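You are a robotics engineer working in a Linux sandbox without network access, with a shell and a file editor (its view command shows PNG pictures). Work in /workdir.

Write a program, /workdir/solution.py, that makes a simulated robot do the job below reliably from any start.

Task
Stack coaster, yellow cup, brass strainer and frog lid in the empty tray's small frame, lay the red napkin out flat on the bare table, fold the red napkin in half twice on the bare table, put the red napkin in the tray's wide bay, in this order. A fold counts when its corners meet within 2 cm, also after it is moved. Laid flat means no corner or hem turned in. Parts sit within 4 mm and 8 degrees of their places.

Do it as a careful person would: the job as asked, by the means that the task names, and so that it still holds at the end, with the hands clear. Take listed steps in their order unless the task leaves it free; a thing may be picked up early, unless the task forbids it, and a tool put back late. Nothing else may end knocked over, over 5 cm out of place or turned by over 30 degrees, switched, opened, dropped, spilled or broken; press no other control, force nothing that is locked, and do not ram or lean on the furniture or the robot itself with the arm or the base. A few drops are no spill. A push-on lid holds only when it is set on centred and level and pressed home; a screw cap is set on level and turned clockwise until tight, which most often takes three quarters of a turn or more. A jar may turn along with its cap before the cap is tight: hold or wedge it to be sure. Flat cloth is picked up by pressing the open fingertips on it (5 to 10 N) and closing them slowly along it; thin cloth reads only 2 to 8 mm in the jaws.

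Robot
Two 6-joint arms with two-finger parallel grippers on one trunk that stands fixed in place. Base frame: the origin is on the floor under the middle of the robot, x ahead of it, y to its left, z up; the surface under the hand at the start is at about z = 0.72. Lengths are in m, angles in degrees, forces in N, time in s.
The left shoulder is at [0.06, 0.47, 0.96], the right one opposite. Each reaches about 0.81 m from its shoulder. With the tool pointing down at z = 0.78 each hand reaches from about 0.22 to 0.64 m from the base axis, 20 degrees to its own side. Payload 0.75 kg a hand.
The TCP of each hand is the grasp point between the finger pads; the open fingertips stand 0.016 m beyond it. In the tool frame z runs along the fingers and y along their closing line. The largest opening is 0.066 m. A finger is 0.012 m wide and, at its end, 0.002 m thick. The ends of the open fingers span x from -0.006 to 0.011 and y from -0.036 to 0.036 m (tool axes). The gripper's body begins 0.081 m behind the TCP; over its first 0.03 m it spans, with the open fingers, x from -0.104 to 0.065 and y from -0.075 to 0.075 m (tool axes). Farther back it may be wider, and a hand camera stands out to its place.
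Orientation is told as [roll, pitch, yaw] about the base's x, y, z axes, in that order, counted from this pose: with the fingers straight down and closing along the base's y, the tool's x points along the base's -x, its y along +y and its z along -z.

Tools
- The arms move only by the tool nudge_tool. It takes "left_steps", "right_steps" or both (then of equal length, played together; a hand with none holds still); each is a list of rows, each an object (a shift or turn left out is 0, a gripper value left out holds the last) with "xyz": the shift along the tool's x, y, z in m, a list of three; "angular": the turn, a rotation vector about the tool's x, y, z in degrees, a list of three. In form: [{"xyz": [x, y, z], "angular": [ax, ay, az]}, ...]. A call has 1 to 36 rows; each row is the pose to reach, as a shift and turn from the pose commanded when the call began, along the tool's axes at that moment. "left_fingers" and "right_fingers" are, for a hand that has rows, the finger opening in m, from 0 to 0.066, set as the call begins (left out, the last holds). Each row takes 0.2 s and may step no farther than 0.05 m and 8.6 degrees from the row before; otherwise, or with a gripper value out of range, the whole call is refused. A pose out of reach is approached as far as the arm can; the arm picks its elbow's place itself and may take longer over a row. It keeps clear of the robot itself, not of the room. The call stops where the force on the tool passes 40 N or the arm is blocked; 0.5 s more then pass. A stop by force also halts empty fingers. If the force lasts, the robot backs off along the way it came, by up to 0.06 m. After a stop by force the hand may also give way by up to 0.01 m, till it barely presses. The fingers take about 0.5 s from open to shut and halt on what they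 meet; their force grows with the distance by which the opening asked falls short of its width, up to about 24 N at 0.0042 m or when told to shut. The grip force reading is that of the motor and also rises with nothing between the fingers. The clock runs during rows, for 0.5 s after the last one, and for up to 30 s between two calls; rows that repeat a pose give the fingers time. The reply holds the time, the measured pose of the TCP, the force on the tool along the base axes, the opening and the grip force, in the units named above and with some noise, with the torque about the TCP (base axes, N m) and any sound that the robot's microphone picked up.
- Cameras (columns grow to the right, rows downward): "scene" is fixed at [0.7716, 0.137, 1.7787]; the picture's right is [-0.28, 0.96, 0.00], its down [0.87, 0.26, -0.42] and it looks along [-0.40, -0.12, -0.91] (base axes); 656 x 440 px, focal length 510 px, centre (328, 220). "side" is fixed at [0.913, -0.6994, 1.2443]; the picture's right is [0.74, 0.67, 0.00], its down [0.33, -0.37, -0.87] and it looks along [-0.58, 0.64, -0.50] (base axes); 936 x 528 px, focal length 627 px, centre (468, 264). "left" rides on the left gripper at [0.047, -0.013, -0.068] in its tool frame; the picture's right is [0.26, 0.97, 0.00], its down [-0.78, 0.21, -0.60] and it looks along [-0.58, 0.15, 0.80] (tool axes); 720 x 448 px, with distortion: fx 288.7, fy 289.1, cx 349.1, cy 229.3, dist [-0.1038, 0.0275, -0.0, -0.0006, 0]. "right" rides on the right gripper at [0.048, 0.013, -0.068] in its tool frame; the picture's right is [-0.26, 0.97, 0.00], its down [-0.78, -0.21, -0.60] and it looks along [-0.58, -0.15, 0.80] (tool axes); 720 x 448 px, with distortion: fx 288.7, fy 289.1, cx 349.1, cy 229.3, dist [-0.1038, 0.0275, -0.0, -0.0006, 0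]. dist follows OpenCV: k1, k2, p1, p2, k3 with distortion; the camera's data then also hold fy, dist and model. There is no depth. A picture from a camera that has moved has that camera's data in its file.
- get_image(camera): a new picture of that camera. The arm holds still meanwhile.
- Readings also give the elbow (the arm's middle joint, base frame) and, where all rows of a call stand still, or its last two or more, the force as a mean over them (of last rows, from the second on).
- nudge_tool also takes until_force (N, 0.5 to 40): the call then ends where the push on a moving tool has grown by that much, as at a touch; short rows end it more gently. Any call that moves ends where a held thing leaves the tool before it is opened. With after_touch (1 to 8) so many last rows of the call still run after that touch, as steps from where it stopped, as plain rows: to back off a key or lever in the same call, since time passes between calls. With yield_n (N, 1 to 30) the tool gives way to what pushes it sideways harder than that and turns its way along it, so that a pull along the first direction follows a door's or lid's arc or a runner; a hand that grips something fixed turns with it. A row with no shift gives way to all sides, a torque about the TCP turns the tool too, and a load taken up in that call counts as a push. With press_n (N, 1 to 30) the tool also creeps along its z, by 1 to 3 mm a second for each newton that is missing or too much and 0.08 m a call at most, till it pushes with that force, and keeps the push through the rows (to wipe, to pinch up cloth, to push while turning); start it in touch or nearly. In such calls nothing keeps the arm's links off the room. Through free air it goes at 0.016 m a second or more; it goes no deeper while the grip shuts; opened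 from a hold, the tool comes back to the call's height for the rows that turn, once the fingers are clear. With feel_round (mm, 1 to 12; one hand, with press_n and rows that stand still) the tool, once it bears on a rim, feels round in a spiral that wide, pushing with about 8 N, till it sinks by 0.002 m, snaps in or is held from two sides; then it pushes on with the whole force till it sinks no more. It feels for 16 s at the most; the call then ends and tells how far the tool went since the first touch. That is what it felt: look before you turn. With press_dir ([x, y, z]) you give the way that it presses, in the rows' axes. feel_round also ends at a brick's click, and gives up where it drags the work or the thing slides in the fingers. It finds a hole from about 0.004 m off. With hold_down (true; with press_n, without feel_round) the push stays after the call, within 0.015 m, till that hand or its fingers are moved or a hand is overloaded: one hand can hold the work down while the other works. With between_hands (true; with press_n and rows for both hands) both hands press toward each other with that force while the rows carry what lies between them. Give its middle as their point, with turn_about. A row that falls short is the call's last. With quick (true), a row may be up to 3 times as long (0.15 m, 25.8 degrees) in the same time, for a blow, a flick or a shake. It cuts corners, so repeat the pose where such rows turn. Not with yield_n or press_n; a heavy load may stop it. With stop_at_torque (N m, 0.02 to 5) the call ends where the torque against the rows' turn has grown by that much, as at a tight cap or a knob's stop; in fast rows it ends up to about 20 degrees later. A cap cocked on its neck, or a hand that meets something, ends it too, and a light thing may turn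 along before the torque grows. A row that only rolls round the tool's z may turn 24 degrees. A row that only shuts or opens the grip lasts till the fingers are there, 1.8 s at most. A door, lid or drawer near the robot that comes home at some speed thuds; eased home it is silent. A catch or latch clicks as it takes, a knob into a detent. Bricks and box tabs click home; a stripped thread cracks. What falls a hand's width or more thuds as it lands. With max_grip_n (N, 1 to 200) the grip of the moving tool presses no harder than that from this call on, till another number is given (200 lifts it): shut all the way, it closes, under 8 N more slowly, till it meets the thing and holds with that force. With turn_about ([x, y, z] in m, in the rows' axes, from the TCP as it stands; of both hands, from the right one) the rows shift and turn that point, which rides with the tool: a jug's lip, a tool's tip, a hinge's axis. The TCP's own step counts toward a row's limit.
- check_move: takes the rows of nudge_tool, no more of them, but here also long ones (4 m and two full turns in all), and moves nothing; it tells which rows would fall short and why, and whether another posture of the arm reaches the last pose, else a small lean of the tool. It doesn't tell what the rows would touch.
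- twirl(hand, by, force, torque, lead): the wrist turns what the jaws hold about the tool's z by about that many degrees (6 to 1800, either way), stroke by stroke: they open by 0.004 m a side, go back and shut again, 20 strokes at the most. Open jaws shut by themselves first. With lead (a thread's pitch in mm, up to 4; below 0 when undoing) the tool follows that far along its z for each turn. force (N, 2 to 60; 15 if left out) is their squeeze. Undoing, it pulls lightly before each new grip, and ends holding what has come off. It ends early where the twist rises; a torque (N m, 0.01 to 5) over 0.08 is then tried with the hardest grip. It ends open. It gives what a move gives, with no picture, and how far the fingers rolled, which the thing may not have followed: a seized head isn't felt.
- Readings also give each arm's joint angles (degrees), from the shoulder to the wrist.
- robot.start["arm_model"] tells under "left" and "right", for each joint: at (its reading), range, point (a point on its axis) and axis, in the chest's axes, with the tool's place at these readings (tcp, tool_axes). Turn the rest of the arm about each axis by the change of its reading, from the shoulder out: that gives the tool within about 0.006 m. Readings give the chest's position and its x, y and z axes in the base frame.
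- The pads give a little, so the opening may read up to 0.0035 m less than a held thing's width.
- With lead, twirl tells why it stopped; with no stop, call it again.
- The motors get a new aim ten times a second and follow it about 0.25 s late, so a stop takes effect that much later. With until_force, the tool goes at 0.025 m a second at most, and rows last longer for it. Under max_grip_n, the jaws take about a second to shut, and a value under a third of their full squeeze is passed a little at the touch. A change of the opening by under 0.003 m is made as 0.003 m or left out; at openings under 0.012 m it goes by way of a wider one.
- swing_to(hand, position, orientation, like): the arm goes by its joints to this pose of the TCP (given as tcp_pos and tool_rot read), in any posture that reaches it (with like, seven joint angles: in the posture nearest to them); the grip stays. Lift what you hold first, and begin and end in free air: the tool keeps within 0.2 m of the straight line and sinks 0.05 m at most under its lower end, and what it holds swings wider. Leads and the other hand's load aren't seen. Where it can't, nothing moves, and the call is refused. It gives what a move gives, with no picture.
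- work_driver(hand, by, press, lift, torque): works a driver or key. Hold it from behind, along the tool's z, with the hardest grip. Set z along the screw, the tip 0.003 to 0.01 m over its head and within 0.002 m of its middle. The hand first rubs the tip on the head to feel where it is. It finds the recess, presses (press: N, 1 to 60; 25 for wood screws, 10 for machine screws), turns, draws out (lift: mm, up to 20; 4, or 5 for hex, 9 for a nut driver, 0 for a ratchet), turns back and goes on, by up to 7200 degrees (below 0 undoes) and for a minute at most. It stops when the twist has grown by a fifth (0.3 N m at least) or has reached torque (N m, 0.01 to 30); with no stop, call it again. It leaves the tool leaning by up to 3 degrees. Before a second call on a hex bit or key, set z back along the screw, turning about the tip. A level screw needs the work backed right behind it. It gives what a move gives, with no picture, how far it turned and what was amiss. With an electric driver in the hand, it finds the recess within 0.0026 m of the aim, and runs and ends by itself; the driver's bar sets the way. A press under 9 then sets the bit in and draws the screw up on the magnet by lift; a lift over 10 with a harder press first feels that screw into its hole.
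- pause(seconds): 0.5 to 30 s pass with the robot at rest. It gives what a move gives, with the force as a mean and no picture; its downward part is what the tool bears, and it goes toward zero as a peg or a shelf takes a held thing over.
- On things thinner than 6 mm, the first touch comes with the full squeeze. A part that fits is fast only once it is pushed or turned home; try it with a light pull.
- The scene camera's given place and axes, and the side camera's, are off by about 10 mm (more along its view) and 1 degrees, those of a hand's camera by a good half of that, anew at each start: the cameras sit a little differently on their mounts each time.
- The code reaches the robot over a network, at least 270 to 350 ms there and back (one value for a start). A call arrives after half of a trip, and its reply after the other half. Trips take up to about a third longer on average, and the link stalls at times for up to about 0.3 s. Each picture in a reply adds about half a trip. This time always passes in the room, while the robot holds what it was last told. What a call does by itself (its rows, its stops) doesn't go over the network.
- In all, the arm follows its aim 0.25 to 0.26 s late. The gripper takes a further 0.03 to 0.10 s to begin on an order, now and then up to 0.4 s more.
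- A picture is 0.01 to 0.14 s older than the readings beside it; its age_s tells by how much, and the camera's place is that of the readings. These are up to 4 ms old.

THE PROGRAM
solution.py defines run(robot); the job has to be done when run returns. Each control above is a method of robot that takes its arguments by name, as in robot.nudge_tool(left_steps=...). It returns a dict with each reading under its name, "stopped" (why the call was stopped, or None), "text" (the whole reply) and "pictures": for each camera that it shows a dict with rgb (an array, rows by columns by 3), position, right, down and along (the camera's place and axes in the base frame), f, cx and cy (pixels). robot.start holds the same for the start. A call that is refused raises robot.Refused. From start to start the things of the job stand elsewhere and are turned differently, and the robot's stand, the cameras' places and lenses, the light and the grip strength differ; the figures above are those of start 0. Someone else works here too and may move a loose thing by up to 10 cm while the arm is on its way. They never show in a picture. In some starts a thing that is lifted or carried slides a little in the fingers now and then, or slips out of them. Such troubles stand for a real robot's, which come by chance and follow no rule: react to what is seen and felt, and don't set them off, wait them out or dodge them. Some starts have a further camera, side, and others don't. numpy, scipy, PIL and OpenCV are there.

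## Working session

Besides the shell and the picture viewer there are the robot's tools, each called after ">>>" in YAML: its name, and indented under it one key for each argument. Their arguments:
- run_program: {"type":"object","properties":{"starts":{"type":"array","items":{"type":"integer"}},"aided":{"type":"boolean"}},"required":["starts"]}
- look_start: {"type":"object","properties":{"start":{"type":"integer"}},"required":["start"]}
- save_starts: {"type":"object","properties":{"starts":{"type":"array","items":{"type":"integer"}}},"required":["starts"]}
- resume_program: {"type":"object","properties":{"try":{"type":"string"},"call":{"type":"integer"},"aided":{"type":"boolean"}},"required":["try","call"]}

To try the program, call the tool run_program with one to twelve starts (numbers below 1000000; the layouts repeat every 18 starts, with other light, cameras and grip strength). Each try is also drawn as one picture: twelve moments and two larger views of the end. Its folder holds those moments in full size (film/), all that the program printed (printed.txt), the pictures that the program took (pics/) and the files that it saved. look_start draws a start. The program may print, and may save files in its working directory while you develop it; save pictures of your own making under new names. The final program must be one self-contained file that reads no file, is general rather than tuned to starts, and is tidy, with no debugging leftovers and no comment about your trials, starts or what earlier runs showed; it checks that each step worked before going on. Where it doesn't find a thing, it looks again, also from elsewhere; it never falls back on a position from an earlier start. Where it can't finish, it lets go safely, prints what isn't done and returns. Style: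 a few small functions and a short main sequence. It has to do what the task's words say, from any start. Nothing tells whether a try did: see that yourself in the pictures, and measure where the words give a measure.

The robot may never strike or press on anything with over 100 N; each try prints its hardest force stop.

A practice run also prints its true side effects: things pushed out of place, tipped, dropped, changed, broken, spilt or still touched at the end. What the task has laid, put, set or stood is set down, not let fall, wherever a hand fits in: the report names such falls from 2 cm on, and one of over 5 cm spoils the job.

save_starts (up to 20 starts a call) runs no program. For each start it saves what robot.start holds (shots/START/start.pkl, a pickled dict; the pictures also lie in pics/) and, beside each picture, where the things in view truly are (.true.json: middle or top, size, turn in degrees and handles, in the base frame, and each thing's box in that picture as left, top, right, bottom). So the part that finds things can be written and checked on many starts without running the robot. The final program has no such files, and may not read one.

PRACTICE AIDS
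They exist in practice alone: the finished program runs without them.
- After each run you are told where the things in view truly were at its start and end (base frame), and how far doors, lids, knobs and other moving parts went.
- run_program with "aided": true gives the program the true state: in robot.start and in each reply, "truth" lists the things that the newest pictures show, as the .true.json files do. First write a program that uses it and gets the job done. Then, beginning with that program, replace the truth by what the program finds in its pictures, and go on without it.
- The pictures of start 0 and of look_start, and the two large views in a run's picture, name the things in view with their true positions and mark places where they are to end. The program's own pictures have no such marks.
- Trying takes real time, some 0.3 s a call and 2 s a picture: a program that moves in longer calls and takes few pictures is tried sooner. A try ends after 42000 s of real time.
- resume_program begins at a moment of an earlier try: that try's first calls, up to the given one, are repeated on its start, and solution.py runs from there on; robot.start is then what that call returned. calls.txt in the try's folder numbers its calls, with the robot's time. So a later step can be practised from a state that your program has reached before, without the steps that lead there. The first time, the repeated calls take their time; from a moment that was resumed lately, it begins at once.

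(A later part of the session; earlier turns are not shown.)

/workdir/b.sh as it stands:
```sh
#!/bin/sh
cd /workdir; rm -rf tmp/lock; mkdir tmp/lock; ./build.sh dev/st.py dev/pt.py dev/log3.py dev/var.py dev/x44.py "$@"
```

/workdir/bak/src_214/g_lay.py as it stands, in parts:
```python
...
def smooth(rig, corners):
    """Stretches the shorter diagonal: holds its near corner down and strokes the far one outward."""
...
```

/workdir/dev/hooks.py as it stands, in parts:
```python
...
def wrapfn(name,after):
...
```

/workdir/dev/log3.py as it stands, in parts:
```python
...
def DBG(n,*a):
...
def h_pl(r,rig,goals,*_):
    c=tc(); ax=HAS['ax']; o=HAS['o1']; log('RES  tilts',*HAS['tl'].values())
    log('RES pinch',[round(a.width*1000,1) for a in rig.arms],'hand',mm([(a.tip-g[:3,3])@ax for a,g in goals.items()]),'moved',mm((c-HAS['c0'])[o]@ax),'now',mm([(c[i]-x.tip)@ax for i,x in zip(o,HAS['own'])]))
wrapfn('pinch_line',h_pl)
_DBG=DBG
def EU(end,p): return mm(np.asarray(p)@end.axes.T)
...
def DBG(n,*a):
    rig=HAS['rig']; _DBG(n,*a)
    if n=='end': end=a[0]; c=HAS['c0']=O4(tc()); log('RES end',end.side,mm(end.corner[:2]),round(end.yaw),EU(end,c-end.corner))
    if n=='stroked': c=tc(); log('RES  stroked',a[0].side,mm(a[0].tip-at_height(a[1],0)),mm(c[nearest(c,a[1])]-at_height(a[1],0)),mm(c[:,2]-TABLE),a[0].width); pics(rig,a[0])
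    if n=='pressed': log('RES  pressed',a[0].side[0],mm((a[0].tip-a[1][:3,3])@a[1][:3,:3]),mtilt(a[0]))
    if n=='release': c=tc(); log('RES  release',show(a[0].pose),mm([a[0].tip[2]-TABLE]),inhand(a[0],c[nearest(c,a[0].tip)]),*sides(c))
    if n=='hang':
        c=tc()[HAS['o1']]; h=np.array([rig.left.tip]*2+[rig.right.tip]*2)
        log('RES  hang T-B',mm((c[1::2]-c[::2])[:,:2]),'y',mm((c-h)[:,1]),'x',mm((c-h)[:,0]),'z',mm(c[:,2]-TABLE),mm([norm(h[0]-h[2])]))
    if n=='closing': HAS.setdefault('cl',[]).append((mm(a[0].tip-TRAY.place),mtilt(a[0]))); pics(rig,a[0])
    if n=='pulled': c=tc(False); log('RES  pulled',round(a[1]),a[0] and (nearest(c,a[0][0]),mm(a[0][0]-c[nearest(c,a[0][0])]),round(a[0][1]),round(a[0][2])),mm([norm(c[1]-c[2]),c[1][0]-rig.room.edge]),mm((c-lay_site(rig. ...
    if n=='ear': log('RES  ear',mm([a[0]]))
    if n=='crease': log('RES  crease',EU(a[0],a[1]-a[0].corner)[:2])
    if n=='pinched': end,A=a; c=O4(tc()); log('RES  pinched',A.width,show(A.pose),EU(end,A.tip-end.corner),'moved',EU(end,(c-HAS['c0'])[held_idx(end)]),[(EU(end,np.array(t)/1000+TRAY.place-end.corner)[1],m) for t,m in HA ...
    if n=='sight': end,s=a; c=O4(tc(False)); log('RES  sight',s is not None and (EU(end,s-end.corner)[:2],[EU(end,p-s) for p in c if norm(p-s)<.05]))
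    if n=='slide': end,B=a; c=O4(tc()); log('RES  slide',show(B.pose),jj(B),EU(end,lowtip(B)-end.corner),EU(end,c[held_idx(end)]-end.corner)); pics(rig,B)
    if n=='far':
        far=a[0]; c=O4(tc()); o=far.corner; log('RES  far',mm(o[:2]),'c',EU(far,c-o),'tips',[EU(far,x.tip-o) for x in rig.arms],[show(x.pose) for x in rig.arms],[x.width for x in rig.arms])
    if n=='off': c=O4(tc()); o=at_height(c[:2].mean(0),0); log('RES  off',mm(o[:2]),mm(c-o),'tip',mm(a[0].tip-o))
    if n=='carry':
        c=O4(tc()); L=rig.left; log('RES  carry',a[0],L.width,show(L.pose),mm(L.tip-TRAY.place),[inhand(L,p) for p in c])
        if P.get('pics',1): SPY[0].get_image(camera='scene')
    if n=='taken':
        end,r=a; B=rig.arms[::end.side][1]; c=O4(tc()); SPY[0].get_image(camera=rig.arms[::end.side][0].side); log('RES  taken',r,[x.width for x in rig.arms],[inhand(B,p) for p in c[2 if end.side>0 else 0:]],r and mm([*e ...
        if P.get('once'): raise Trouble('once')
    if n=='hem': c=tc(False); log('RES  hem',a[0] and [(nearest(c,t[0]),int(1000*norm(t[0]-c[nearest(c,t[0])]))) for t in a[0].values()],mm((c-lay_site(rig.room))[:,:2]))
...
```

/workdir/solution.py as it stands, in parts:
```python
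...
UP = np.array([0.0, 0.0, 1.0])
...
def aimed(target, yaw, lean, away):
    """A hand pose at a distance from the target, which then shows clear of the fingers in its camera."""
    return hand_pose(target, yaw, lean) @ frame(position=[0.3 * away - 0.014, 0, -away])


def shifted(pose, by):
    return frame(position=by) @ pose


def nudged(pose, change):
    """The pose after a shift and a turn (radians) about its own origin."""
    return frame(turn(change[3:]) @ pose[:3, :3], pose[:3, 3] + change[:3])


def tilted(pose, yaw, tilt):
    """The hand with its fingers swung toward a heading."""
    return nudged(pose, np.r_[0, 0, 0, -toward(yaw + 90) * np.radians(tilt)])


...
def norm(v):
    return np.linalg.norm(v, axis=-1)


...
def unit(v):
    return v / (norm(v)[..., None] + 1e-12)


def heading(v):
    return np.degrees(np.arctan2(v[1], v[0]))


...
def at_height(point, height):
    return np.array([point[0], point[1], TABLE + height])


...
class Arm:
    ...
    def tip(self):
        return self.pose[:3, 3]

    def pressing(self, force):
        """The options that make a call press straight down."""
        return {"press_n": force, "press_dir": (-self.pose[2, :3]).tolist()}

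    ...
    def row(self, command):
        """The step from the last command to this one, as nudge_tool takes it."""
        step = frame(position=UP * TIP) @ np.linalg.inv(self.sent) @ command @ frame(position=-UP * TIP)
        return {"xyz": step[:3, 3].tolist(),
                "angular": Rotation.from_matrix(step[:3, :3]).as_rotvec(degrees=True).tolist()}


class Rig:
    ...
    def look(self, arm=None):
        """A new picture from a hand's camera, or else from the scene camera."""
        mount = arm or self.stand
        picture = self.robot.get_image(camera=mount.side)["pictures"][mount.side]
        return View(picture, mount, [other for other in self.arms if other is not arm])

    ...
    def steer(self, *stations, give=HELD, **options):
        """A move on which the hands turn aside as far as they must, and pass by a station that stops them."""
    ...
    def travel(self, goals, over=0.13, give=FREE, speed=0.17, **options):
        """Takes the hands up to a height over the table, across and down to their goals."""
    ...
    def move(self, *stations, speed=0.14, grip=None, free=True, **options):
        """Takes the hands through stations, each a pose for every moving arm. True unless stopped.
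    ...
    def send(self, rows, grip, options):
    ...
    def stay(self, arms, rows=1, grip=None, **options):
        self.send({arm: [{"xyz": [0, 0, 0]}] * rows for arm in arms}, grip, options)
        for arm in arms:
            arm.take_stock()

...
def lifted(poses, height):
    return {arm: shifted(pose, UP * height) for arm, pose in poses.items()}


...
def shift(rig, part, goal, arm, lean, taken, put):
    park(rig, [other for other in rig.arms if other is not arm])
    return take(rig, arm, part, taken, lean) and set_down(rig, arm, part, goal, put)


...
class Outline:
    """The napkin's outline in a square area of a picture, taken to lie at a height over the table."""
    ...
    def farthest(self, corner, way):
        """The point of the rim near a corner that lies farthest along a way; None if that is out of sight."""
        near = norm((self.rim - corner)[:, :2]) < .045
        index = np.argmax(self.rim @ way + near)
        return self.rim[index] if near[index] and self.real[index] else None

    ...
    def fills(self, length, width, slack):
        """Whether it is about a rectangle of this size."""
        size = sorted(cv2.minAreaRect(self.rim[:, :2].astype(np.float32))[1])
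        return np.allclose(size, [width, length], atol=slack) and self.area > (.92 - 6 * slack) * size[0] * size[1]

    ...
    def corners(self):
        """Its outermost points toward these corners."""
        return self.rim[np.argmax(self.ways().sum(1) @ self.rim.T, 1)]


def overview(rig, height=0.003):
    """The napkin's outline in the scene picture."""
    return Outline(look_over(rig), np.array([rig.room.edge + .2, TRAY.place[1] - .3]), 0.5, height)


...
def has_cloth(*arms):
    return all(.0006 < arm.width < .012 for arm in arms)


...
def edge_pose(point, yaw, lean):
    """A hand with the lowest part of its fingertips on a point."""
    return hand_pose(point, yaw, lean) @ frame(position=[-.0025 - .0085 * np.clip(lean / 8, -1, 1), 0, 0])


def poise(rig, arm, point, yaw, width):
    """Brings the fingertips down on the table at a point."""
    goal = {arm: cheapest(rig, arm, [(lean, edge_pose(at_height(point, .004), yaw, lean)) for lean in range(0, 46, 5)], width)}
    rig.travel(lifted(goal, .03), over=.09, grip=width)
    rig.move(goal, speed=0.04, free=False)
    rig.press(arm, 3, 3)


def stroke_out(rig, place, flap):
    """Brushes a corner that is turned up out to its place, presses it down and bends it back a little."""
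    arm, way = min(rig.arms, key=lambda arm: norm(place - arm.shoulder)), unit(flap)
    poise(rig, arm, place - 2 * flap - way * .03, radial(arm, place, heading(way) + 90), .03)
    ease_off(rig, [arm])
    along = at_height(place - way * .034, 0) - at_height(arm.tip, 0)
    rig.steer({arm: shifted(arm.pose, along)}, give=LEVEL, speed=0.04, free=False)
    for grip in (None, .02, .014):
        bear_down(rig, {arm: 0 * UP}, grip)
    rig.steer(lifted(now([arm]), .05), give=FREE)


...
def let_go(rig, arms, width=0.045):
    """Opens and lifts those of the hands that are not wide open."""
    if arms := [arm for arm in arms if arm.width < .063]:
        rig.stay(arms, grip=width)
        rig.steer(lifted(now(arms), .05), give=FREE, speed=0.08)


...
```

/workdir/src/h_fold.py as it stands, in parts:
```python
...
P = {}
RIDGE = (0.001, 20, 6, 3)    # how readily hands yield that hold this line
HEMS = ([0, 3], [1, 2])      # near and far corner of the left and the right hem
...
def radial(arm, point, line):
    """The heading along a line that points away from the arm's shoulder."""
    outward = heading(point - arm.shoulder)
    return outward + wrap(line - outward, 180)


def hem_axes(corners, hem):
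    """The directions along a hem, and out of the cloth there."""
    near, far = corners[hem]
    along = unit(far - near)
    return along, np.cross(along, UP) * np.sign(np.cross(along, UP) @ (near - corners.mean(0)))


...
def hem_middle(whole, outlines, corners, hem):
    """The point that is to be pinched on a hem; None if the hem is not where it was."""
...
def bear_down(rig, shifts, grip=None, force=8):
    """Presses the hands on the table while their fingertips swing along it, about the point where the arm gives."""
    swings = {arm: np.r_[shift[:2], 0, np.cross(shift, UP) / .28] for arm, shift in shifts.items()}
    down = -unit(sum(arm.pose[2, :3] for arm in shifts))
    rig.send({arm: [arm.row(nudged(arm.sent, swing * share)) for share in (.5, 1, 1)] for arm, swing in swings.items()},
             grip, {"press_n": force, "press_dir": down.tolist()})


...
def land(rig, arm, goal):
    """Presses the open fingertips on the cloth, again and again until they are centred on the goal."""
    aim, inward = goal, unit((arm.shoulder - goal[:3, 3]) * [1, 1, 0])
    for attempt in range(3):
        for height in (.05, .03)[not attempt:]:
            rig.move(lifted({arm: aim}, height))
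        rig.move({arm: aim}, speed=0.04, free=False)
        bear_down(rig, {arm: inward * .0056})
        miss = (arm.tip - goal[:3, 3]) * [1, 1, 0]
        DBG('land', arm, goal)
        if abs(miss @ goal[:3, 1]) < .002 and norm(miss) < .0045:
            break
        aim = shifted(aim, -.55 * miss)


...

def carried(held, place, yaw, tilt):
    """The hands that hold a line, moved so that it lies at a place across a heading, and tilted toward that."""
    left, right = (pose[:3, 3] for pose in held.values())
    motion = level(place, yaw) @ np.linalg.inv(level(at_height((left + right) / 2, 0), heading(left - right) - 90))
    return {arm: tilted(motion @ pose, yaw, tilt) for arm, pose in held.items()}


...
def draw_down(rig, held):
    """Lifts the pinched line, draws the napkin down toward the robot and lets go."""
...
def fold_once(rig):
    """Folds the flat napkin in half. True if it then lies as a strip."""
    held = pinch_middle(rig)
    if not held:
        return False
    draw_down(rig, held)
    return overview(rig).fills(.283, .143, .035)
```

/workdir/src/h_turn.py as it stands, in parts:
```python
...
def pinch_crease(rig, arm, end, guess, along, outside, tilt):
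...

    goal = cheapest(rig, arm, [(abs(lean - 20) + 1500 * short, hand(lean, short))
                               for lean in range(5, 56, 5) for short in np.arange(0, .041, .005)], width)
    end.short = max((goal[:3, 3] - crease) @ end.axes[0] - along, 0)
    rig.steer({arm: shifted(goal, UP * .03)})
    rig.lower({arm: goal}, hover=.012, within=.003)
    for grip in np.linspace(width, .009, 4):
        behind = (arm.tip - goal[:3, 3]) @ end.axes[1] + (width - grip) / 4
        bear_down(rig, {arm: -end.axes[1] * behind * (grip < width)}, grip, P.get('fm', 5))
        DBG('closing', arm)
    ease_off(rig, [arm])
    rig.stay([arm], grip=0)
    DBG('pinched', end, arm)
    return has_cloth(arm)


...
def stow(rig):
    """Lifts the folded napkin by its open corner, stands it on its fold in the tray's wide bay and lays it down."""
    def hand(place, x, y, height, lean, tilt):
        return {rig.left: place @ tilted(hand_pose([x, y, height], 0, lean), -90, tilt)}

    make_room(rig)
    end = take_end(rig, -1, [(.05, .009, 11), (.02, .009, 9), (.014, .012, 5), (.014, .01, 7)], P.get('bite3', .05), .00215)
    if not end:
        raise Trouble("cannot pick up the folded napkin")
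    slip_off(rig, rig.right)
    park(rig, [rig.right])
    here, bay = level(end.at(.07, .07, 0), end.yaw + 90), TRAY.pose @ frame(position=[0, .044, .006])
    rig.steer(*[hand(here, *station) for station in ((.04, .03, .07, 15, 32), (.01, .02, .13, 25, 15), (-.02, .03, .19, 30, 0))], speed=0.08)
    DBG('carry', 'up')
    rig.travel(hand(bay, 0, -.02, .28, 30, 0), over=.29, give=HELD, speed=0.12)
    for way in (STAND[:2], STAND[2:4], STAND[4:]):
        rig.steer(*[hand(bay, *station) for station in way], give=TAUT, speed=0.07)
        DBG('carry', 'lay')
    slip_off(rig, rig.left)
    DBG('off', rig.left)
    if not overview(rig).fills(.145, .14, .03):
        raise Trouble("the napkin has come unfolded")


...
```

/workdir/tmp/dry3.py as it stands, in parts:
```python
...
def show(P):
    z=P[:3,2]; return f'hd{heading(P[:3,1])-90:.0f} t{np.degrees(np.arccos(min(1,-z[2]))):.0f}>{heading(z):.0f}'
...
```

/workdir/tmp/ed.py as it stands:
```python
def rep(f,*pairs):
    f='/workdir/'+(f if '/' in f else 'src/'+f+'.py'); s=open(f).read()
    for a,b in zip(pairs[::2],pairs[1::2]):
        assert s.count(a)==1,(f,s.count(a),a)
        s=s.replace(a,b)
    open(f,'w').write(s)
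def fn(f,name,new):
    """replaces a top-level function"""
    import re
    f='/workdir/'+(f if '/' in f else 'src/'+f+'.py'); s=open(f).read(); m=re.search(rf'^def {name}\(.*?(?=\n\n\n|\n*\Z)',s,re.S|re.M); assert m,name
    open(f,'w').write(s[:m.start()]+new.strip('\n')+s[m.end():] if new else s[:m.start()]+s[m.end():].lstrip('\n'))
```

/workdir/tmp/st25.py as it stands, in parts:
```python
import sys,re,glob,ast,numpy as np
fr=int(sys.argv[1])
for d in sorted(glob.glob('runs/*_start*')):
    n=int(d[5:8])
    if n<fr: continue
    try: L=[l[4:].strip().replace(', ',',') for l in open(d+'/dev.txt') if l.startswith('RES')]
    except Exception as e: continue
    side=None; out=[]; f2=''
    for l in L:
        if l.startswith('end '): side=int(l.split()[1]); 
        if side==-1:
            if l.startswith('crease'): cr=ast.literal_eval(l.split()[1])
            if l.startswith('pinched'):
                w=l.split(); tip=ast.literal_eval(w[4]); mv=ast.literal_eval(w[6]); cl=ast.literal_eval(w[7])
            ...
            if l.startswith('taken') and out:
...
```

```bash
cd /workdir && grep "^RES" runs/248_start388/dev.txt | sed -n '/RES  grips/,/RES  trial/p' | cut -c1-200; cat > tmp/st27.py <<'E'
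import sys,glob,re,ast,numpy as np
rows=[]
for d in sorted(glob.glob('runs/2*')):
    if int(d[5:8])<int(sys.argv[1]): continue
    try: L=open(d+'/dev.txt').read().split('\n')
    except: continue
    A=lambda l:[ast.literal_eval(x) for x in re.findall(r'\[\[.*?\]\]|\[[^\[\]]*,[^\[\]]*\]',l)]
    st=[];lean=None
    for l in L:
        if l.startswith('RES  grips'): lean=[int(x) for x in re.findall(r'\[([^\[\],]*)\]',l)[0].split()]
        if l.startswith('RES  before'): bef=A(l)[0]; st=[]
        if l.startswith('RES   st'): st.append(A(l)[0])
        if l.startswith('RES  tilts'): tl=A(l)
        if l.startswith('RES pinch') and lean:
            w,h,mv,now=A(l)
            if len(h)==2:
                for k in (0,1): rows.append((k,d[5:].replace('_start',' '),int(d.split('start')[1])%18,lean[k],bef[2*k:2*k+2],[s[k] for s in st],tl[k],h[k],w[k],mv[2*k:2*k+2]))
            lean=None
for k in (1,):
    for r in sorted([r for r in rows if r[0]==int(sys.argv[2])],key=lambda r:r[-1][0]+r[-1][1]): print(*[str(x).replace(',','') for x in r[1:]])
E
python3 tmp/st27.py 230 1
```

```text
RES  grips [5, 4, 8, 1] [ 5 15] [0, 245]
RES  before [-132, 135, -139, 131]
RES   land l [-3, 1, 1] 1.1
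RES   land r [2, 1, 3] -0.6
RES   st [[-3, 1], [2, 1]]
RES   st [[-4, 0], [2, 3]]
RES   st [[-4, -1], [2, 1]]
RES  eased [[-2, 1, 2], [0, 0, 1]] [0.015, 0.0165]
RES  tilts [1.4, 1.1, 1.0, 1.1] [-0.7, -0.6, -0.3, -0.8]
RES pinch [0.0, 1.8] hand [2, -1] moved [2, 5, 11, -25] now [-132, 137, -128, 107]
RES  before [-134, 135, -128, 105]
RES   land l [1, -2, 1] 0.5
RES   st [[1, -2]]
RES   st [[1, -3]]
RES   st [[0, -3]]
RES  eased [[-1, 0, 1]] [0.0159]
RES  tilts [1.3, 0.5, 0.5, 1.1] [-1.2, -1.3, -1.3, -1.4]
RES pinch [2.1, 1.8] hand [-2] moved [14, -13, 1, 4] now [-117, 125, -128, 108]
RES  trial [0.0021, 0.0018]
241 368 8 20 [-134 124] [[1 -1] [0 -1] [0 -1]] [-1.2 -0.9 -0.9 -0.8] 1 1.6 [0 -23]
235 352 10 15 [-133 111] [[1 -1] [1 -1] [1 -1]] [-0.8 -0.6 -0.6 -0.5] 3 0.0 [-15 -3]
248 388 10 15 [-139 131] [[2 1] [2 3] [2 1]] [-0.7 -0.6 -0.3 -0.8] -1 1.8 [11 -25]
242 379 1 20 [-139 126] [[0 -1] [0 -2] [0 -2]] [-1.3 -0.7 -0.8 -0.8] 2 1.6 [11 -24]
235 372 12 35 [-132 107] [[3 0] [0 -3] [0 -3]] [-1.1 -0.7 -0.9 -0.6] 6 1.8 [-7 -5]
241 366 6 15 [-135 135] [[1 -2] [0 -2] [0 -2]] [-1.3 -0.7 -0.5 -0.5] 1 1.1 [1 -12]
248 387 9 15 [-129 135] [[3 1] [3 1] [2 1]] [-0.8 -0.4 -0.3 -0.2] -2 1.6 [11 -22]
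248 391 13 20 [-129 134] [[1 1] [-2 -1] [-3 -2]] [-0.9 -0.3 -0.9 -1.1] 2 5.9 [12 -22]
242 383 5 15 [-138 136] [[1 2] [1 1] [0 0]] [-1.8 -0.3 -0.3 -0.6] 0 1.8 [13 -21]
235 353 11 20 [-132 134] [[-1 0] [-3 -1] [-4 -1]] [-1.5 -0.7 -1.0 -1.1] 0 1.4 [1 -8]
248 393 15 20 [-133 137] [[0 -1] [-2 -1] [-3 -1]] [-1.5 -0.8 -0.8 -0.8] 2 5.3 [15 -22]
235 358 16 15 [-133 135] [[1 5] [1 4] [0 -1]] [-1.1 -0.4 -0.5 -1.6] 1 1.7 [14 -20]
242 375 15 20 [-134 131] [[-2 0] [-3 0] [-4 -2]] [-1.6 -0.9 -0.8 -1.2] 0 1.1 [1 -7]
230 326 2 15 [-137 132] [[2 2] [1 0] [1 -1]] [-1.3 -0.5 -0.7 -1.0] 2 0.0 [0 -2]
230 334 10 15 [-137 103] [[2 1] [2 2] [2 1]] [-1.0 -0.6 -0.4 -0.6] -1 1.6 [11 -13]
241 370 10 15 [-137 126] [[1 -2] [0 -1] [0 -1]] [-1.0 -0.8 -0.7 -0.7] -1 1.8 [11 -13]
230 340 16 15 [-132 135] [[2 1] [2 1] [2 1]] [-0.8 -0.8 -0.8 -0.7] -1 1.7 [11 -12]
242 376 16 15 [-133 139] [[-2 0] [-2 0] [-2 -1]] [-1.0 -0.8 -0.8 -0.7] 0 1.9 [12 -13]
242 382 4 20 [-138 134] [[0 0] [-1 0] [-1 0]] [-1.0 -0.8 -0.8 -0.8] -1 1.6 [14 -15]
235 351 9 15 [-130 134] [[1 -2] [1 -1] [1 -2]] [-1.1 -0.7 -0.6 -0.6] 1 1.8 [13 -13]
241 371 11 20 [-135 135] [[-3 0] [-4 -1] [-5 -1]] [-1.4 -0.9 -0.9 -0.9] 2 1.6 [17 -17]
248 392 14 15 [-133 134] [[2 2] [2 1] [2 1]] [-1.2 -0.5 -0.8 -0.9] 1 1.6 [15 -15]
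235 359 17 15 [-133 136] [[2 0] [2 0] [2 -1]] [-0.9 -0.4 -0.2 -0.3] -1 1.7 [13 -12]
242 374 14 20 [-137 136] [[0 -2] [0 -2] [-1 -2]] [-1.3 -0.8 -0.8 -0.6] 1 1.7 [12 -11]
242 378 0 20 [-134 140] [[0 -2] [-1 -2] [-1 -2]] [-1.5 -0.6 -0.5 -0.4] 2 1.7 [15 -14]
248 394 16 20 [-131 122] [[1 -1] [1 -1] [0 -1]] [-0.9 -0.7 -0.6 -0.7] -1 1.8 [10 -9]
248 396 0 20 [-131 142] [[0 0] [-1 -1] [-1 -2]] [-1.5 -0.5 -0.7 -0.9] 2 1.6 [15 -14]
241 361 1 20 [-137 137] [[-1 0] [-2 -1] [-3 -1]] [-2.0 -0.6 -0.7 -0.8] 2 1.7 [15 -13]
241 365 5 15 [-137 134] [[-1 0] [-2 -1] [-3 -2]] [-1.9 -0.5 -0.6 -0.7] 0 1.9 [13 -11]
242 384 6 15 [-135 136] [[1 1] [1 1] [1 1]] [-1.6 -0.3 -0.4 -0.5] 0 1.9 [15 -13]
248 397 1 20 [-136 133] [[2 2] [2 1] [2 0]] [-2.0 -0.6 -0.6 -0.7] 1 1.6 [15 -13]
230 349 7 20 [-135 136] [[1 -1] [1 -2] [0 -2]] [-1.6 -0.5 -0.5 -0.5] 1 1.6 [13 -10]
230 324 0 20 [-130 139] [[1 1] [1 1] [1 0]] [-1.3 -0.7 -0.7 -0.9] 1 2.1 [14 -10]
230 328 4 20 [-140 134] [[1 -2] [1 -1] [1 -1]] [-0.7 -0.8 -0.6 -0.5] 2 1.7 [15 -11]
230 332 8 20 [-135 136] [[1 -1] [1 -2] [0 -2]] [-1.2 -0.7 -0.8 -0.6] 2 1.8 [14 -10]
235 357 15 20 [-136 132] [[0 1] [-2 0] [-4 -1]] [-1.8 -0.7 -0.8 -0.9] 1 1.6 [12 -8]
241 367 7 20 [-134 124] [[0 1] [-1 -1] [-2 -1]] [-1.6 -0.8 -1.0 -1.0] 2 1.7 [14 -10]
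230 331 7 20 [-132 133] [[1 1] [0 -1] [-1 -1]] [-1.9 -0.6 -0.9 -0.9] 2 1.8 [14 -9]
235 350 8 20 [-137 132] [[2 2] [2 2] [2 1]] [-1.5 -0.8 -0.8 -0.9] 1 1.6 [15 -10]
241 369 9 15 [-132 139] [[1 0] [1 0] [1 -1]] [-0.7 -0.7 -0.7 -0.8] 1 1.8 [15 -10]
248 386 8 20 [-137 133] [[-1 -1] [-2 -1] [-2 -1]] [-1.0 -0.8 -0.8 -0.9] 3 1.7 [16 -11]
248 395 17 15 [-132 139] [[1 -1] [0 -2] [0 -2]] [-1.4 -0.6 -0.6 -0.7] 4 1.7 [16 -11]
242 381 3 20 [-136 132] [[0 -2] [-1 -2] [-2 -2]] [-0.9 -1.3 -0.9 -1.0] 2 1.7 [16 -10]
230 335 11 20 [-134 133] [[1 1] [-3 -2] [-3 -1]] [-2.0 -0.6 -1.0 -0.9] 2 1.8 [15 -8]
235 360 0 20 [-132 133] [[0 0] [-1 -2] [-2 -2]] [-1.4 -0.5 -0.7 -0.9] 2 1.9 [13 -6]
241 373 13 20 [-133 134] [[3 2] [2 1] [2 0]] [-1.1 -0.3 -0.4 -0.8] 2 1.9 [15 -8]
242 377 17 15 [-133 138] [[1 2] [1 2] [1 1]] [-1.6 -0.6 -0.4 -0.8] 1 1.7 [19 -12]
241 363 3 20 [-136 137] [[1 -1] [0 -2] [0 -2]] [-1.0 -0.8 -0.8 -0.9] 5 1.7 [19 -10]
230 327 3 25 [-140 131] [[2 0] [1 -1] [-1 -2]] [-1.2 -0.9 -0.8 -1.2] 2 1.7 [19 -9]
235 354 12 25 [-129 115] [[1 1] [-1 0] [-1 -1]] [-1.2 -0.4 -0.4 -0.8] 2 1.8 [14 -4]
241 362 2 15 [-135 137] [[-2 0] [-3 -1] [-3 -2]] [-1.8 -0.9 -1.4 -1.5] 6 1.7 [20 -9]
242 380 2 15 [-135 134] [[2 -1] [2 -1] [2 -1]] [-1.4 -0.8 -0.8 -0.7] 4 1.8 [17 -6]
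248 390 12 30 [-128 139] [[3 1] [1 -3] [0 -3]] [-1.4 -0.4 -0.4 -0.5] 3 1.9 [23 -7]
```

```bash
cd /workdir && python3 tmp/st25.py 235 | cut -c1-200 | tail -75
```

```text
235 350 w2.5 d8,11,12 z6 t-11,-12 mv[-2,-2,-4,-1] -> XXXX[0.0027,0.0025]
235 351 w2.0 d8,11,13 z5 t-11,-12 mv[0,0,0,0] -> XXXX[0.0026,0.002]
235 352 w2.7 d7,14,15 z7 t-11,-12 mv[-3,-2,-3,0] -> XXXX[0.0029,0.0023]
235 353 w1.9 d6,10,13 z14 t-11,-13 mv[-11,-13,-13,15] -> ...X[0.0019,0.0019] | w1.7 d8,8,10 z10 t-13,-15 mv[0,0,0,3] -> ..XX[0.0019,0.0017] | w1.7 d9,9,10 z11 t-13,-14 mv[0,0,0,0] -> ..XX[0.0019,0.001
235 354 w2.0 d8,12,16 z9 t-11,-13 mv[-3,-3,-5,-4] -> XXXX[0.0029,0.0018]
235 357 w1.8 d9,12,12 z6 t-11,-12 mv[-5,-6,-7,5] -> ..XX[0.0018,0.0018] | w1.8 d7,16,18 z5 t-13,-16 mv[-6,-7,-7,-8] -> ..XX[0.0023,0.0018]
235 358 w0.0 d8,18,18 z0 t-11,-13 mv[-3,-4,-3,-3] -> no | w1.7 d8,16,17 z3 t-8,-9 mv[-5,-5,7,13] -> ..XX[0.0019,0.0017] | w1.7 d8,12,13 z7 t-10,-11 mv[0,0,1,2] -> ...X[0.0017,0.0017]
235 359 w2.2 d10,9,10 z9 t-11,-12 mv[1,1,-5,7] -> XXXX[0.0025,0.0022]
235 360 w1.9 d8,12,15 z10 t-11,-12 mv[-1,-1,-1,1] -> ..XX[0.0019,0.0019] | w1.7 d9,10,10 z4 t-13,-14 mv[0,1,5,8] -> ..XX[0.0019,0.0017] | w1.9 d9,9,9 z6 t-13,-14 mv[-1,0,0,3] -> ..XX[0.0019,0.0019]
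235 372 w2.1 d8,9,12 z9 t-11,-12 mv[0,0,-4,13] -> ...X[0.0018,0.0021] | w2.4 d7,9,12 z6 t-14,-15 mv[-11,-11,-7,14] -> ...X[0.0018,0.0024] | w3.8 d8,10,10 z7 t-13,-14 mv[3,2,7,21] -> ...X[0.0018,0.0035
236 360 w2.0 d7,11,13 z9 t-11,-12 mv[-1,-1,-3,0] -> no | w1.9 d5,11,13 z8 t-13,-14 mv[-2,-2,-2,5] -> no | w1.7 d6,11,13 z8 t-13,-14 mv[1,2,2,3] -> no | w1.7 d9,13,14 z6 t-13,-14 mv[-3,-3,-2,-2] -> ..X
237 360 w2.4 d13,15,16 z11 t-11,-12 mv[-3,-2,2,11] -> XXXX[0.0029,0.0024]
238 360 w1.7 d9,10,10 z7 t-8,-9 mv[-1,-1,-2,8] -> no | w2.9 d14,16,19 z9 t-10,-11 mv[-2,-2,0,1] -> XXXX[0.0026,0.002]
239 360 w2.2 d7,16,19 z12 t-11,-13 mv[-8,-9,-10,-7] -> XXXX[0.0029,0.002]
240 360 w4.4 d14,22,23 z9 t-12,-13 mv[-6,-6,-3,3] -> XXXX[0.0031,0.0024]
241 361 w8.7 d11,17,18 z6 t-11,-13 mv[-4,-4,-7,-1] -> XXXX[0.0031,0.0031]
241 362 w2.4 d10,18,18 z3 t-11,-13 mv[-6,-6,-6,-7] -> XXXX[0.0024,0.0024]
241 363 w2.3 d10,18,23 z14 t-11,-13 mv[-2,-1,-4,1] -> XXXX[0.0027,0.0021]
241 365 w2.2 d12,18,17 z8 t-11,-12 mv[-6,-7,-7,-5] -> XXXX[0.0026,0.0022]
241 366 w2.4 d10,18,14 z8 t-11,-13 mv[2,2,16,18] -> XXXX[0.0027,0.0024]
241 367 w1.9 d13,16,16 z9 t-11,-12 mv[-10,-10,-10,-2] -> no | w1.9 d16,22,22 z8 t-12,-12 mv[-16,-17,-10,-10] -> no | w1.7 d16,21,19 z4 t-11,-12 mv[-13,-13,-8,-7] -> ..XX[0.0019,0.0017]
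241 368 w2.0 d11,17,17 z5 t-11,-14 mv[-6,-6,-7,-6] -> no | w2.0 d15,18,21 z6 t-11,-12 mv[-7,-7,-9,-7] -> no | w2.0 d16,22,23 z5 t-11,-13 mv[-9,-9,-10,-10] -> XXXX[0.0027,0.0019]
241 369 w1.7 d11,20,20 z5 t-11,-13 mv[-7,-7,0,5] -> no | w2.1 d14,21,22 z5 t-11,-13 mv[-6,-5,2,3] -> XXXX[0.0027,0.002]
241 370 w1.8 d11,18,19 z6 t-11,-12 mv[-17,-17,-7,3] -> no | w8.8 d16,19,20 z7 t-11,-12 mv[-10,-11,6,2] -> ..XX[0.002,0.008] | w3.7 d15,20,21 z6 t-11,-13 mv[-1,0,10,16] -> ..XX[0.0018,0.0037]
241 371 w2.0 d12,16,17 z10 t-11,-13 mv[-4,-4,-7,5] -> no | w2.0 d14,23,24 z9 t-11,-14 mv[0,1,-7,3] -> no | w2.3 d16,21,23 z6 t-11,-12 mv[0,0,-7,-3] -> ..XX[0.002,0.0023]
241 373 w2.3 d12,16,21 z8 t-11,-13 mv[-3,-3,-6,3] -> XXXX[0.0023,0.0023]
242 374 w1.9 d13,16,17 z7 t-11,-12 mv[-5,-6,-4,3] -> no | w1.9 d13,22,20 z7 t-11,-13 mv[-12,-12,-11,-9] -> no | w2.9 d18,20,20 z9 t-11,-12 mv[-6,-6,-5,-4] -> XXXX[0.0025,0.0021]
242 375 w3.0 d12,19,22 z11 t-11,-13 mv[-5,-5,-6,3] -> ..XX[0.0019,0.0022] | w1.9 d13,21,23 z6 t-11,-13 mv[-8,-8,-2,4] -> no | w1.9 d15,20,20 z6 t-11,-12 mv[-8,-7,0,-1] -> ..XX[0.0019,0.0019]
242 376 w2.6 d13,20,21 z9 t-11,-12 mv[-5,-5,-6,-2] -> XXXX[0.0026,0.0022]
242 377 w2.3 d12,17,17 z7 t-11,-13 mv[-5,-4,-7,-3] -> XXXX[0.0026,0.0022]
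242 378 w2.3 d12,17,16 z3 t-11,-13 mv[0,0,-3,-1] -> XXXX[0.0026,0.0023]
242 379 w1.9 d13,16,19 z6 t-11,-12 mv[-5,-5,-5,-2] -> no | w1.9 d13,20,23 z12 t-11,-13 mv[-6,-5,-5,1] -> no | w1.9 d20,23,26 z8 t-11,-12 mv[-10,-11,-7,0] -> ...X[0.0016,0.0019]
242 380 w2.0 d11,17,19 z5 t-11,-13 mv[-6,-6,-7,-5] -> no | w2.7 d11,25,28 z6 t-11,-14 mv[-17,-17,-18,-18] -> XXXX[0.0027,0.002]
242 381 w2.5 d12,17,19 z8 t-12,-13 mv[-4,-4,-5,1] -> XXXX[0.0025,0.0025]
242 382 w2.5 d9,16,18 z8 t-11,-13 mv[-3,-2,-3,0] -> XXXX[0.0025,0.0024]
242 383 w2.3 d12,16,19 z8 t-11,-12 mv[-3,-3,5,12] -> XXXX[0.0029,0.0022]
242 384 w2.2 d10,19,21 z10 t-11,-13 mv[-4,-4,-5,-4] -> XXXX[0.0026,0.0022]
243 379 w2.4 d13,15,17 z8 t-5,-16 mv[-9,-9,-8,2] -> ..XX[0.0019,0.0019]
244 379 w1.9 d13,24,24 z7 t-5,-18 mv[-17,-18,-17,-12] -> ..XX[0.0019,0.0019]
245 379 w1.6 d14,17,16 z4 t-9,-32 mv[-8,-10,-7,-2] -> ..XX[0.0019,0.0016]
246 379 w1.9 d13,16,17 z0 t-6,-13 mv[-7,-7,-5,0] -> ..XX[0.0019,0.0019]
247 379 w1.9 d12,16,17 z8 t-11,-12 mv[-5,-6,-5,-3] -> ..XX[0.0016,0.0019] | w1.9 d8,13,12 z6 t-7,-9 mv[1,1,6,8] -> ..XX[0.0019,0.0019] | w1.6 d10,17,18 z6 t-5,-7 mv[-2,-3,-4,-7] -> XXXX[0.0024,0.0016]
248 386 w2.7 d12,18,20 z7 t-11,-13 mv[-5,-2,-2,2] -> XXXX[0.0027,0.0024]
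248 387 w2.5 d11,20,24 z10 t-11,-13 mv[-3,-3,1,2] -> .XXX[0.0029,0.0025]
248 388 w2.4 d12,19,19 z7 t-11,-13 mv[-2,-3,-2,2] -> XXXX[0.0027,0.0021]
248 390 w2.2 d8,19,22 z11 t-11,-14 mv[1,3,1,3] -> .XXX[0.0019,0.0022] | w0.0 d-5,0,0 z10 t-9,-11 mv[-9,-6,3,-15] -> no | w1.6 d7,11,10 z13 t-5,-7 mv[-4,-5,0,-5] -> ..XX[0.0019,0.0016] | w2.2 d13,15,16
248 391 w2.3 d12,22,23 z7 t-11,-14 mv[-10,-12,-14,1] -> XXXX[0.0026,0.0023]
248 392 w3.5 d11,13,13 z9 t-11,-13 mv[-2,-2,-5,7] -> ...X[0.0019,0.0035] | w3.5 d13,13,16 z8 t-9,-10 mv[0,0,0,4] -> ..XX[0.0019,0.0027] | w10.0 d15,20,19 z4 t-5,-6 mv[6,6,6,13] -> ..XX[0.0019,0.0095] 
248 393 w1.9 d16,4,42 z8 t-11,-15 mv[-22,-17,-22,-9] -> .XX.[0.0019,0.0019] | w2.3 d11,17,16 z11 t-9,-11 mv[3,10,7,10] -> XXX.[0.0023,0.0023]
248 394 w2.4 d7,18,19 z4 t-11,-13 mv[-4,-4,-5,1] -> XXXX[0.0029,0.0024]
248 395 w2.1 d13,17,20 z12 t-11,-12 mv[2,3,-5,3] -> XXXX[0.0023,0.0021]
248 396 w2.7 d-4,3,6 z11 t-11,-12 mv[1,2,1,2] -> XXXX[0.0024,0.0027]
248 397 w2.3 d11,20,20 z4 t-11,-13 mv[-9,-6,-6,4] -> ..XX[0.0018,0.0023] | w1.8 d11,19,18 z8 t-9,-12 mv[-7,-8,-7,-1] -> ..XX[0.0018,0.0018] | w0.0 d6,20,19 z4 t-5,-7 mv[-8,-8,-8,-10] -> no | w1.4 d11,
```

```bash
cd /workdir && cp -r src bak/src_249a && cp solution.py bak/final_249a.py && cd tmp && cat ed.py && python3 - <<'E'
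from ed import *
import re
p='/workdir/src/h_fold.py'; s=open(p).read()
a=s.index('def hem_axes'); b=s.index('def carried')
new='''def hem_middle(rig, arm, whole, hem):
    """The point that is to be pinched on a hem, from the hand's pictures of its ends; None if they do not show."""
    middle, (near, far), rims, ends = whole.corners().mean(0), whole.corners()[hem], [whole.rim], []
    along = unit(far - near)
    out = np.cross(along, UP) * np.sign(np.cross(along, UP) @ (near - middle))
    for corner, way in ((near, -along), (far, along)):
        rig.travel({arm: aimed(at_height(corner, 0), radial(arm, middle, heading(out)), 0, .09)}, over=.07, grip=.06)
        outline = Outline(rig.look(arm), .6 * corner + .4 * middle, .14)
        rims.append(outline.rim[outline.real])
        ends.append(outline.farthest(corner, way + .3 * out))
        if ends[-1] is None:
            return None
    quarter = max(norm(ends[1] - ends[0]), .26) / 4
    point = ends[1] - along * (quarter + .0705) if arm is rig.left else ends[0] + along * (quarter + .066)
    rim = np.vstack(rims) - point
    rim = rim[(np.abs(rim @ along) < .03) & (np.abs(rim @ out) < .035)]
    return at_height(point + out * (np.median(rim @ out) - .014), .002) if len(rim) >= 30 else None


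def line_grips(rig, points):
    """How both hands stand on two points: in reach, clear of each other and leaning inward a little."""
    leans, line = np.arange(-50, 51, 5), heading(points[0] - points[1])
    picks = np.indices((len(leans), len(leans))).reshape(2, -1)
    poses = {arm: np.array([tilted(edge_pose(point, radial(arm, points.mean(0), line), lean), line - 90, .8) for lean in leans])[pick]
             for arm, point, pick in zip(rig.arms, points, picks)}
    strain = rig.room.strain(poses, dict.fromkeys(poses, .041), rig.arms).max(1)
    best = np.argmin(((np.abs(leans) - 15) ** 2 + 30 * (leans < 0) + 500 * (np.abs(leans) < 15))[picks].sum(0) / 1e6 + strain)
    DBG('grips', leans[picks[:, best]], strain[best], points)
    return [shifted(poses[arm][best], -point) for arm, point in zip(rig.arms, points)]


def land(rig, arm, goal):
    """Presses the open fingertips on the cloth, again and again until they are centred on the goal."""
    aim, inward = goal, unit((arm.shoulder - goal[:3, 3]) * [1, 1, 0])
    for attempt in range(3):
        for height in (.05, .03)[not attempt:]:
            rig.move(lifted({arm: aim}, height))
        rig.move({arm: aim}, speed=0.04, free=False)
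        bear_down(rig, arm, inward * .0056)
        miss = (arm.tip - goal[:3, 3]) * [1, 1, 0]
        DBG('land', arm, goal)
        if abs(miss @ goal[:3, 1]) < .002 and norm(miss) < .0045:
            break
        aim = shifted(aim, -.55 * miss)


def pinch_hem(rig, arm, whole, hem, grip, widths):
    """Pinches a ridge up in the middle of a hem, anew if it gets too little. Returns the hand's pose there, or None."""
    for width in widths:
        point = hem_middle(rig, arm, whole, hem)
        if point is None:
            return None
        goal = shifted(grip, point)
        rig.travel({arm: shifted(goal, UP * .04)}, over=.06, give=RIDGE, grip=width, max_grip_n=200)
        DBG('before', {arm: goal}, width)
        land(rig, arm, goal)
        DBG('stage', {arm: goal}, width)
        for share in (.75, .5):
            bear_down(rig, arm, goal[:3, 1] * ((goal[:3, 3] - arm.tip) @ goal[:3, 1]) * .8, share * width)
            DBG('stage', {arm: goal}, width)
        ease_off(rig, arm)
        rig.stay([arm], grip=0)
        DBG('ridge', {arm: goal})
        if arm.width > .00135:
            break
    return goal if has_cloth(arm) else None


def pinch_middle(rig):
    """Pinches both ends of the napkin's middle line, and pulls it taut. The first pinch stretches the other hem smooth.

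    Returns the poses of the hands as if they held it so on the table, or None.
    """
    whole, goals = overview(rig), {}
    middles = whole.corners()[list(HEMS)].mean(1)
    grips = line_grips(rig, np.array([at_height(middle + unit(whole.middle - middle) * .011, .002) for middle in middles]))
    for arm, hem, grip, width in zip(rig.arms, HEMS, grips, P.get('widths', (.035, .033))):
        goals[arm] = pinch_hem(rig, arm, whole, hem, grip, (width, .036, .039, .036))
        if goals[arm] is None:
            return None
    line = (goals[rig.left] - goals[rig.right])[:3, 3]
    pull = unit(line) * np.clip(.26 - norm(line - (grips[0] - grips[1])[:3, 3]), .01, .03) / 2
    held = {arm: shifted(goals[arm], pull * side) for arm, side in zip(rig.arms, (1, -1))}
    rig.steer(lifted(now(rig.arms), .015), lifted(held, .03), give=RIDGE, speed=0.06)
    DBG('trial')
    if has_cloth(*rig.arms):
        return held
    rig.steer(lifted(goals, .002), give=RIDGE, speed=0.05, free=False)
    return None


'''
s=s[:a]+new+s[b:]
s=s.replace('''    held = pinch_middle(rig)
    if not held:
        return False
    draw_down(rig, held)
    return overview(rig).fills(.283, .143, .035)
''','''    for attempt in range(3):
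        if held := pinch_middle(rig):
            draw_down(rig, held)
            return overview(rig).fills(.283, .143, .035)
        let_go(rig, rig.arms, .036)
    return False
''')
open(p,'w').write(s)
rep('f_cloth','def poise(','''def bear_down(rig, arm, shift=0 * UP, grip=None, force=8):
    """Presses the hand on the table while its fingertips swing along it, about the point where the arm gives."""
    swing = np.r_[shift[:2], 0, np.cross(shift, UP) / .28]
    rig.send({arm: [arm.row(nudged(arm.sent, swing * share)) for share in (.5, 1, 1)]}, grip, arm.pressing(force))


def ease_off(rig, arm):
    """Raises a pressed hand until its fingertips just leave the table."""
    pressed = arm.pose
    for _ in range(8):
        if arm.tip[2] < pressed[2, 3] + .0007:
            rig.move({arm: shifted(pressed, UP * .0025)})
    DBG('eased', {arm: pressed})


def poise(''',"ease_off(rig, [arm])","ease_off(rig, arm)","bear_down(rig, {arm: 0 * UP}, grip)","bear_down(rig, arm, grip=grip)")
rep('h_turn',"bear_down(rig, {arm: -end.axes[1] * behind * (grip < width)}, grip, P.get('fm', 5))","bear_down(rig, arm, -end.axes[1] * behind * (grip < width), grip, 5)",
 "ease_off(rig, [arm])","ease_off(rig, arm)",
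 "(.014, .01, 7)], P.get('bite3', .05)","(.014, .01, 7)] * 2, P.get('bite3', .05)")
p='/workdir/dev/log3.py'; s=open(p).read()
s=s.replace("wrapfn('pinch_line',h_pl)\n","").replace("    if n=='ear':","    if n=='ridge': h_pl(None,rig,a[0])\n    if n=='ear':")
open(p,'w').write(s)
E
cd ..; grep -h "RES  grips" runs/24[128]_*/dev.txt | awk '{print $NF}' | tr -d ']' | tr '\n' ' '; for d in runs/24[128]_*; do grep "RES  overview\|RES  grips" $d/dev.txt | grep -B1 "RES  grips" | head -1 | sed 's/.*\[\([0-9]*\), \([0-9]*\), \([0-9]*\), \([0-9]*\)\].*/\2 \4/' | awk '{printf "%d ",($1+$2)/2}'; done
```

```text
def rep(f,*pairs):
    f='/workdir/'+(f if '/' in f else 'src/'+f+'.py'); s=open(f).read()
    for a,b in zip(pairs[::2],pairs[1::2]):
        assert s.count(a)==1,(f,s.count(a),a)
        s=s.replace(a,b)
    open(f,'w').write(s)
def fn(f,name,new):
    """replaces a top-level function"""
    import re
    f='/workdir/'+(f if '/' in f else 'src/'+f+'.py'); s=open(f).read(); m=re.search(rf'^def {name}\(.*?(?=\n\n\n|\n*\Z)',s,re.S|re.M); assert m,name
    open(f,'w').write(s[:m.start()]+new.strip('\n')+s[m.end():] if new else s[:m.start()]+s[m.end():].lstrip('\n'))
243 240 242 242 246 244 244 244 246 238 242 243 235 241 244 244 241 241 243 237 243 244 244 246 245 246 242 242 242 240 244 242 242 265 255 262 259 262 261 266 259 266 256 264 264 252 265 266 267 264 260 262 261 261 260 266 263 263 263 263 255 252 267 266 264 263 
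```

```bash
cd /workdir/tmp && python3 - <<'E'
from ed import *
rep('h_fold',"Returns the hand's pose there, or None.","Returns that point, or None.","    return goal if has_cloth(arm) else None","    return point if has_cloth(arm) else None")
fn('h_fold','pinch_middle','''
def pinch_middle(rig):
    """Pinches both ends of the napkin's middle line, and pulls it taut. The first pinch stretches the other hem smooth.

    Returns the poses of the hands as if they held it so on the table, or None.
    """
    whole, points = overview(rig), []
    middles = whole.corners()[list(HEMS)].mean(1)
    grips = line_grips(rig, middles + unit(whole.middle - middles) * .01)
    for arm, hem, grip, width in zip(rig.arms, HEMS, grips, P.get('widths', (.035, .033))):
        points.append(pinch_hem(rig, arm, whole, hem, grip, (width, .036, .039, .036)))
        if points[-1] is None:
            return None
    line = points[0] - points[1]
    pull = unit(line) * np.clip(.26 - norm(line), .01, .03) / 2
    held = {arm: shifted(grip, point + pull * side) for arm, grip, point, side in zip(rig.arms, grips, points, (1, -1))}
    rig.steer(lifted(now(rig.arms), .015), lifted(held, .03), give=RIDGE, speed=0.06)
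    DBG('trial')
    if has_cloth(*rig.arms):
        return held
    rig.steer(lifted(held, .002), give=RIDGE, speed=0.05, free=False)
    return None
''')
E
cat dry4.py | head -60; cd ..; ./b.sh
```

```text
import sys,os; sys.path.insert(0,'tmp')
import lib
from dry import *
def show(P):
    z=P[:3,2]; return f'hd{heading(P[:3,1])-90:.0f} t{np.degrees(np.arccos(min(1,-z[2]))):.0f}>{heading(z):.0f}'
C={}
class FO:
    def __init__(s,*a): pass
    def tip_near(s,p,w,**k): return Corner(at_height(p,0),8,90) if w>.05 else Corner(p,0,90)
lib.Outline=FO; OUT=[]
def dbg(n,*a):
    if n in('pulled','pressed','release'): OUT.append(n[:4]+' '+C['r'].stat()+' '+show((a[0] if n!='pulled' else C['r'].right).pose))
lib.DBG=dbg
for n in map(int,sys.argv[1:] or range(18)):
    r=C['r']=Dry(n); OUT.clear()
    for p in PARTS: p.put(seat(p)); mark(r.room,p)
    try:
        park(r); r.reset(); s=lay_site(r.room); OUT.append(str(s[:2].round(3)))
        OUT.append(str(lay_by(r,[Corner(s+[.015,.015,0],20,90),Corner(s+[.155,-.085,0],108,90)],s)))
    except Trouble as e: OUT.append(str(e)+r.stat())
    print(n,' | '.join(OUT))
2299 solution.py
```

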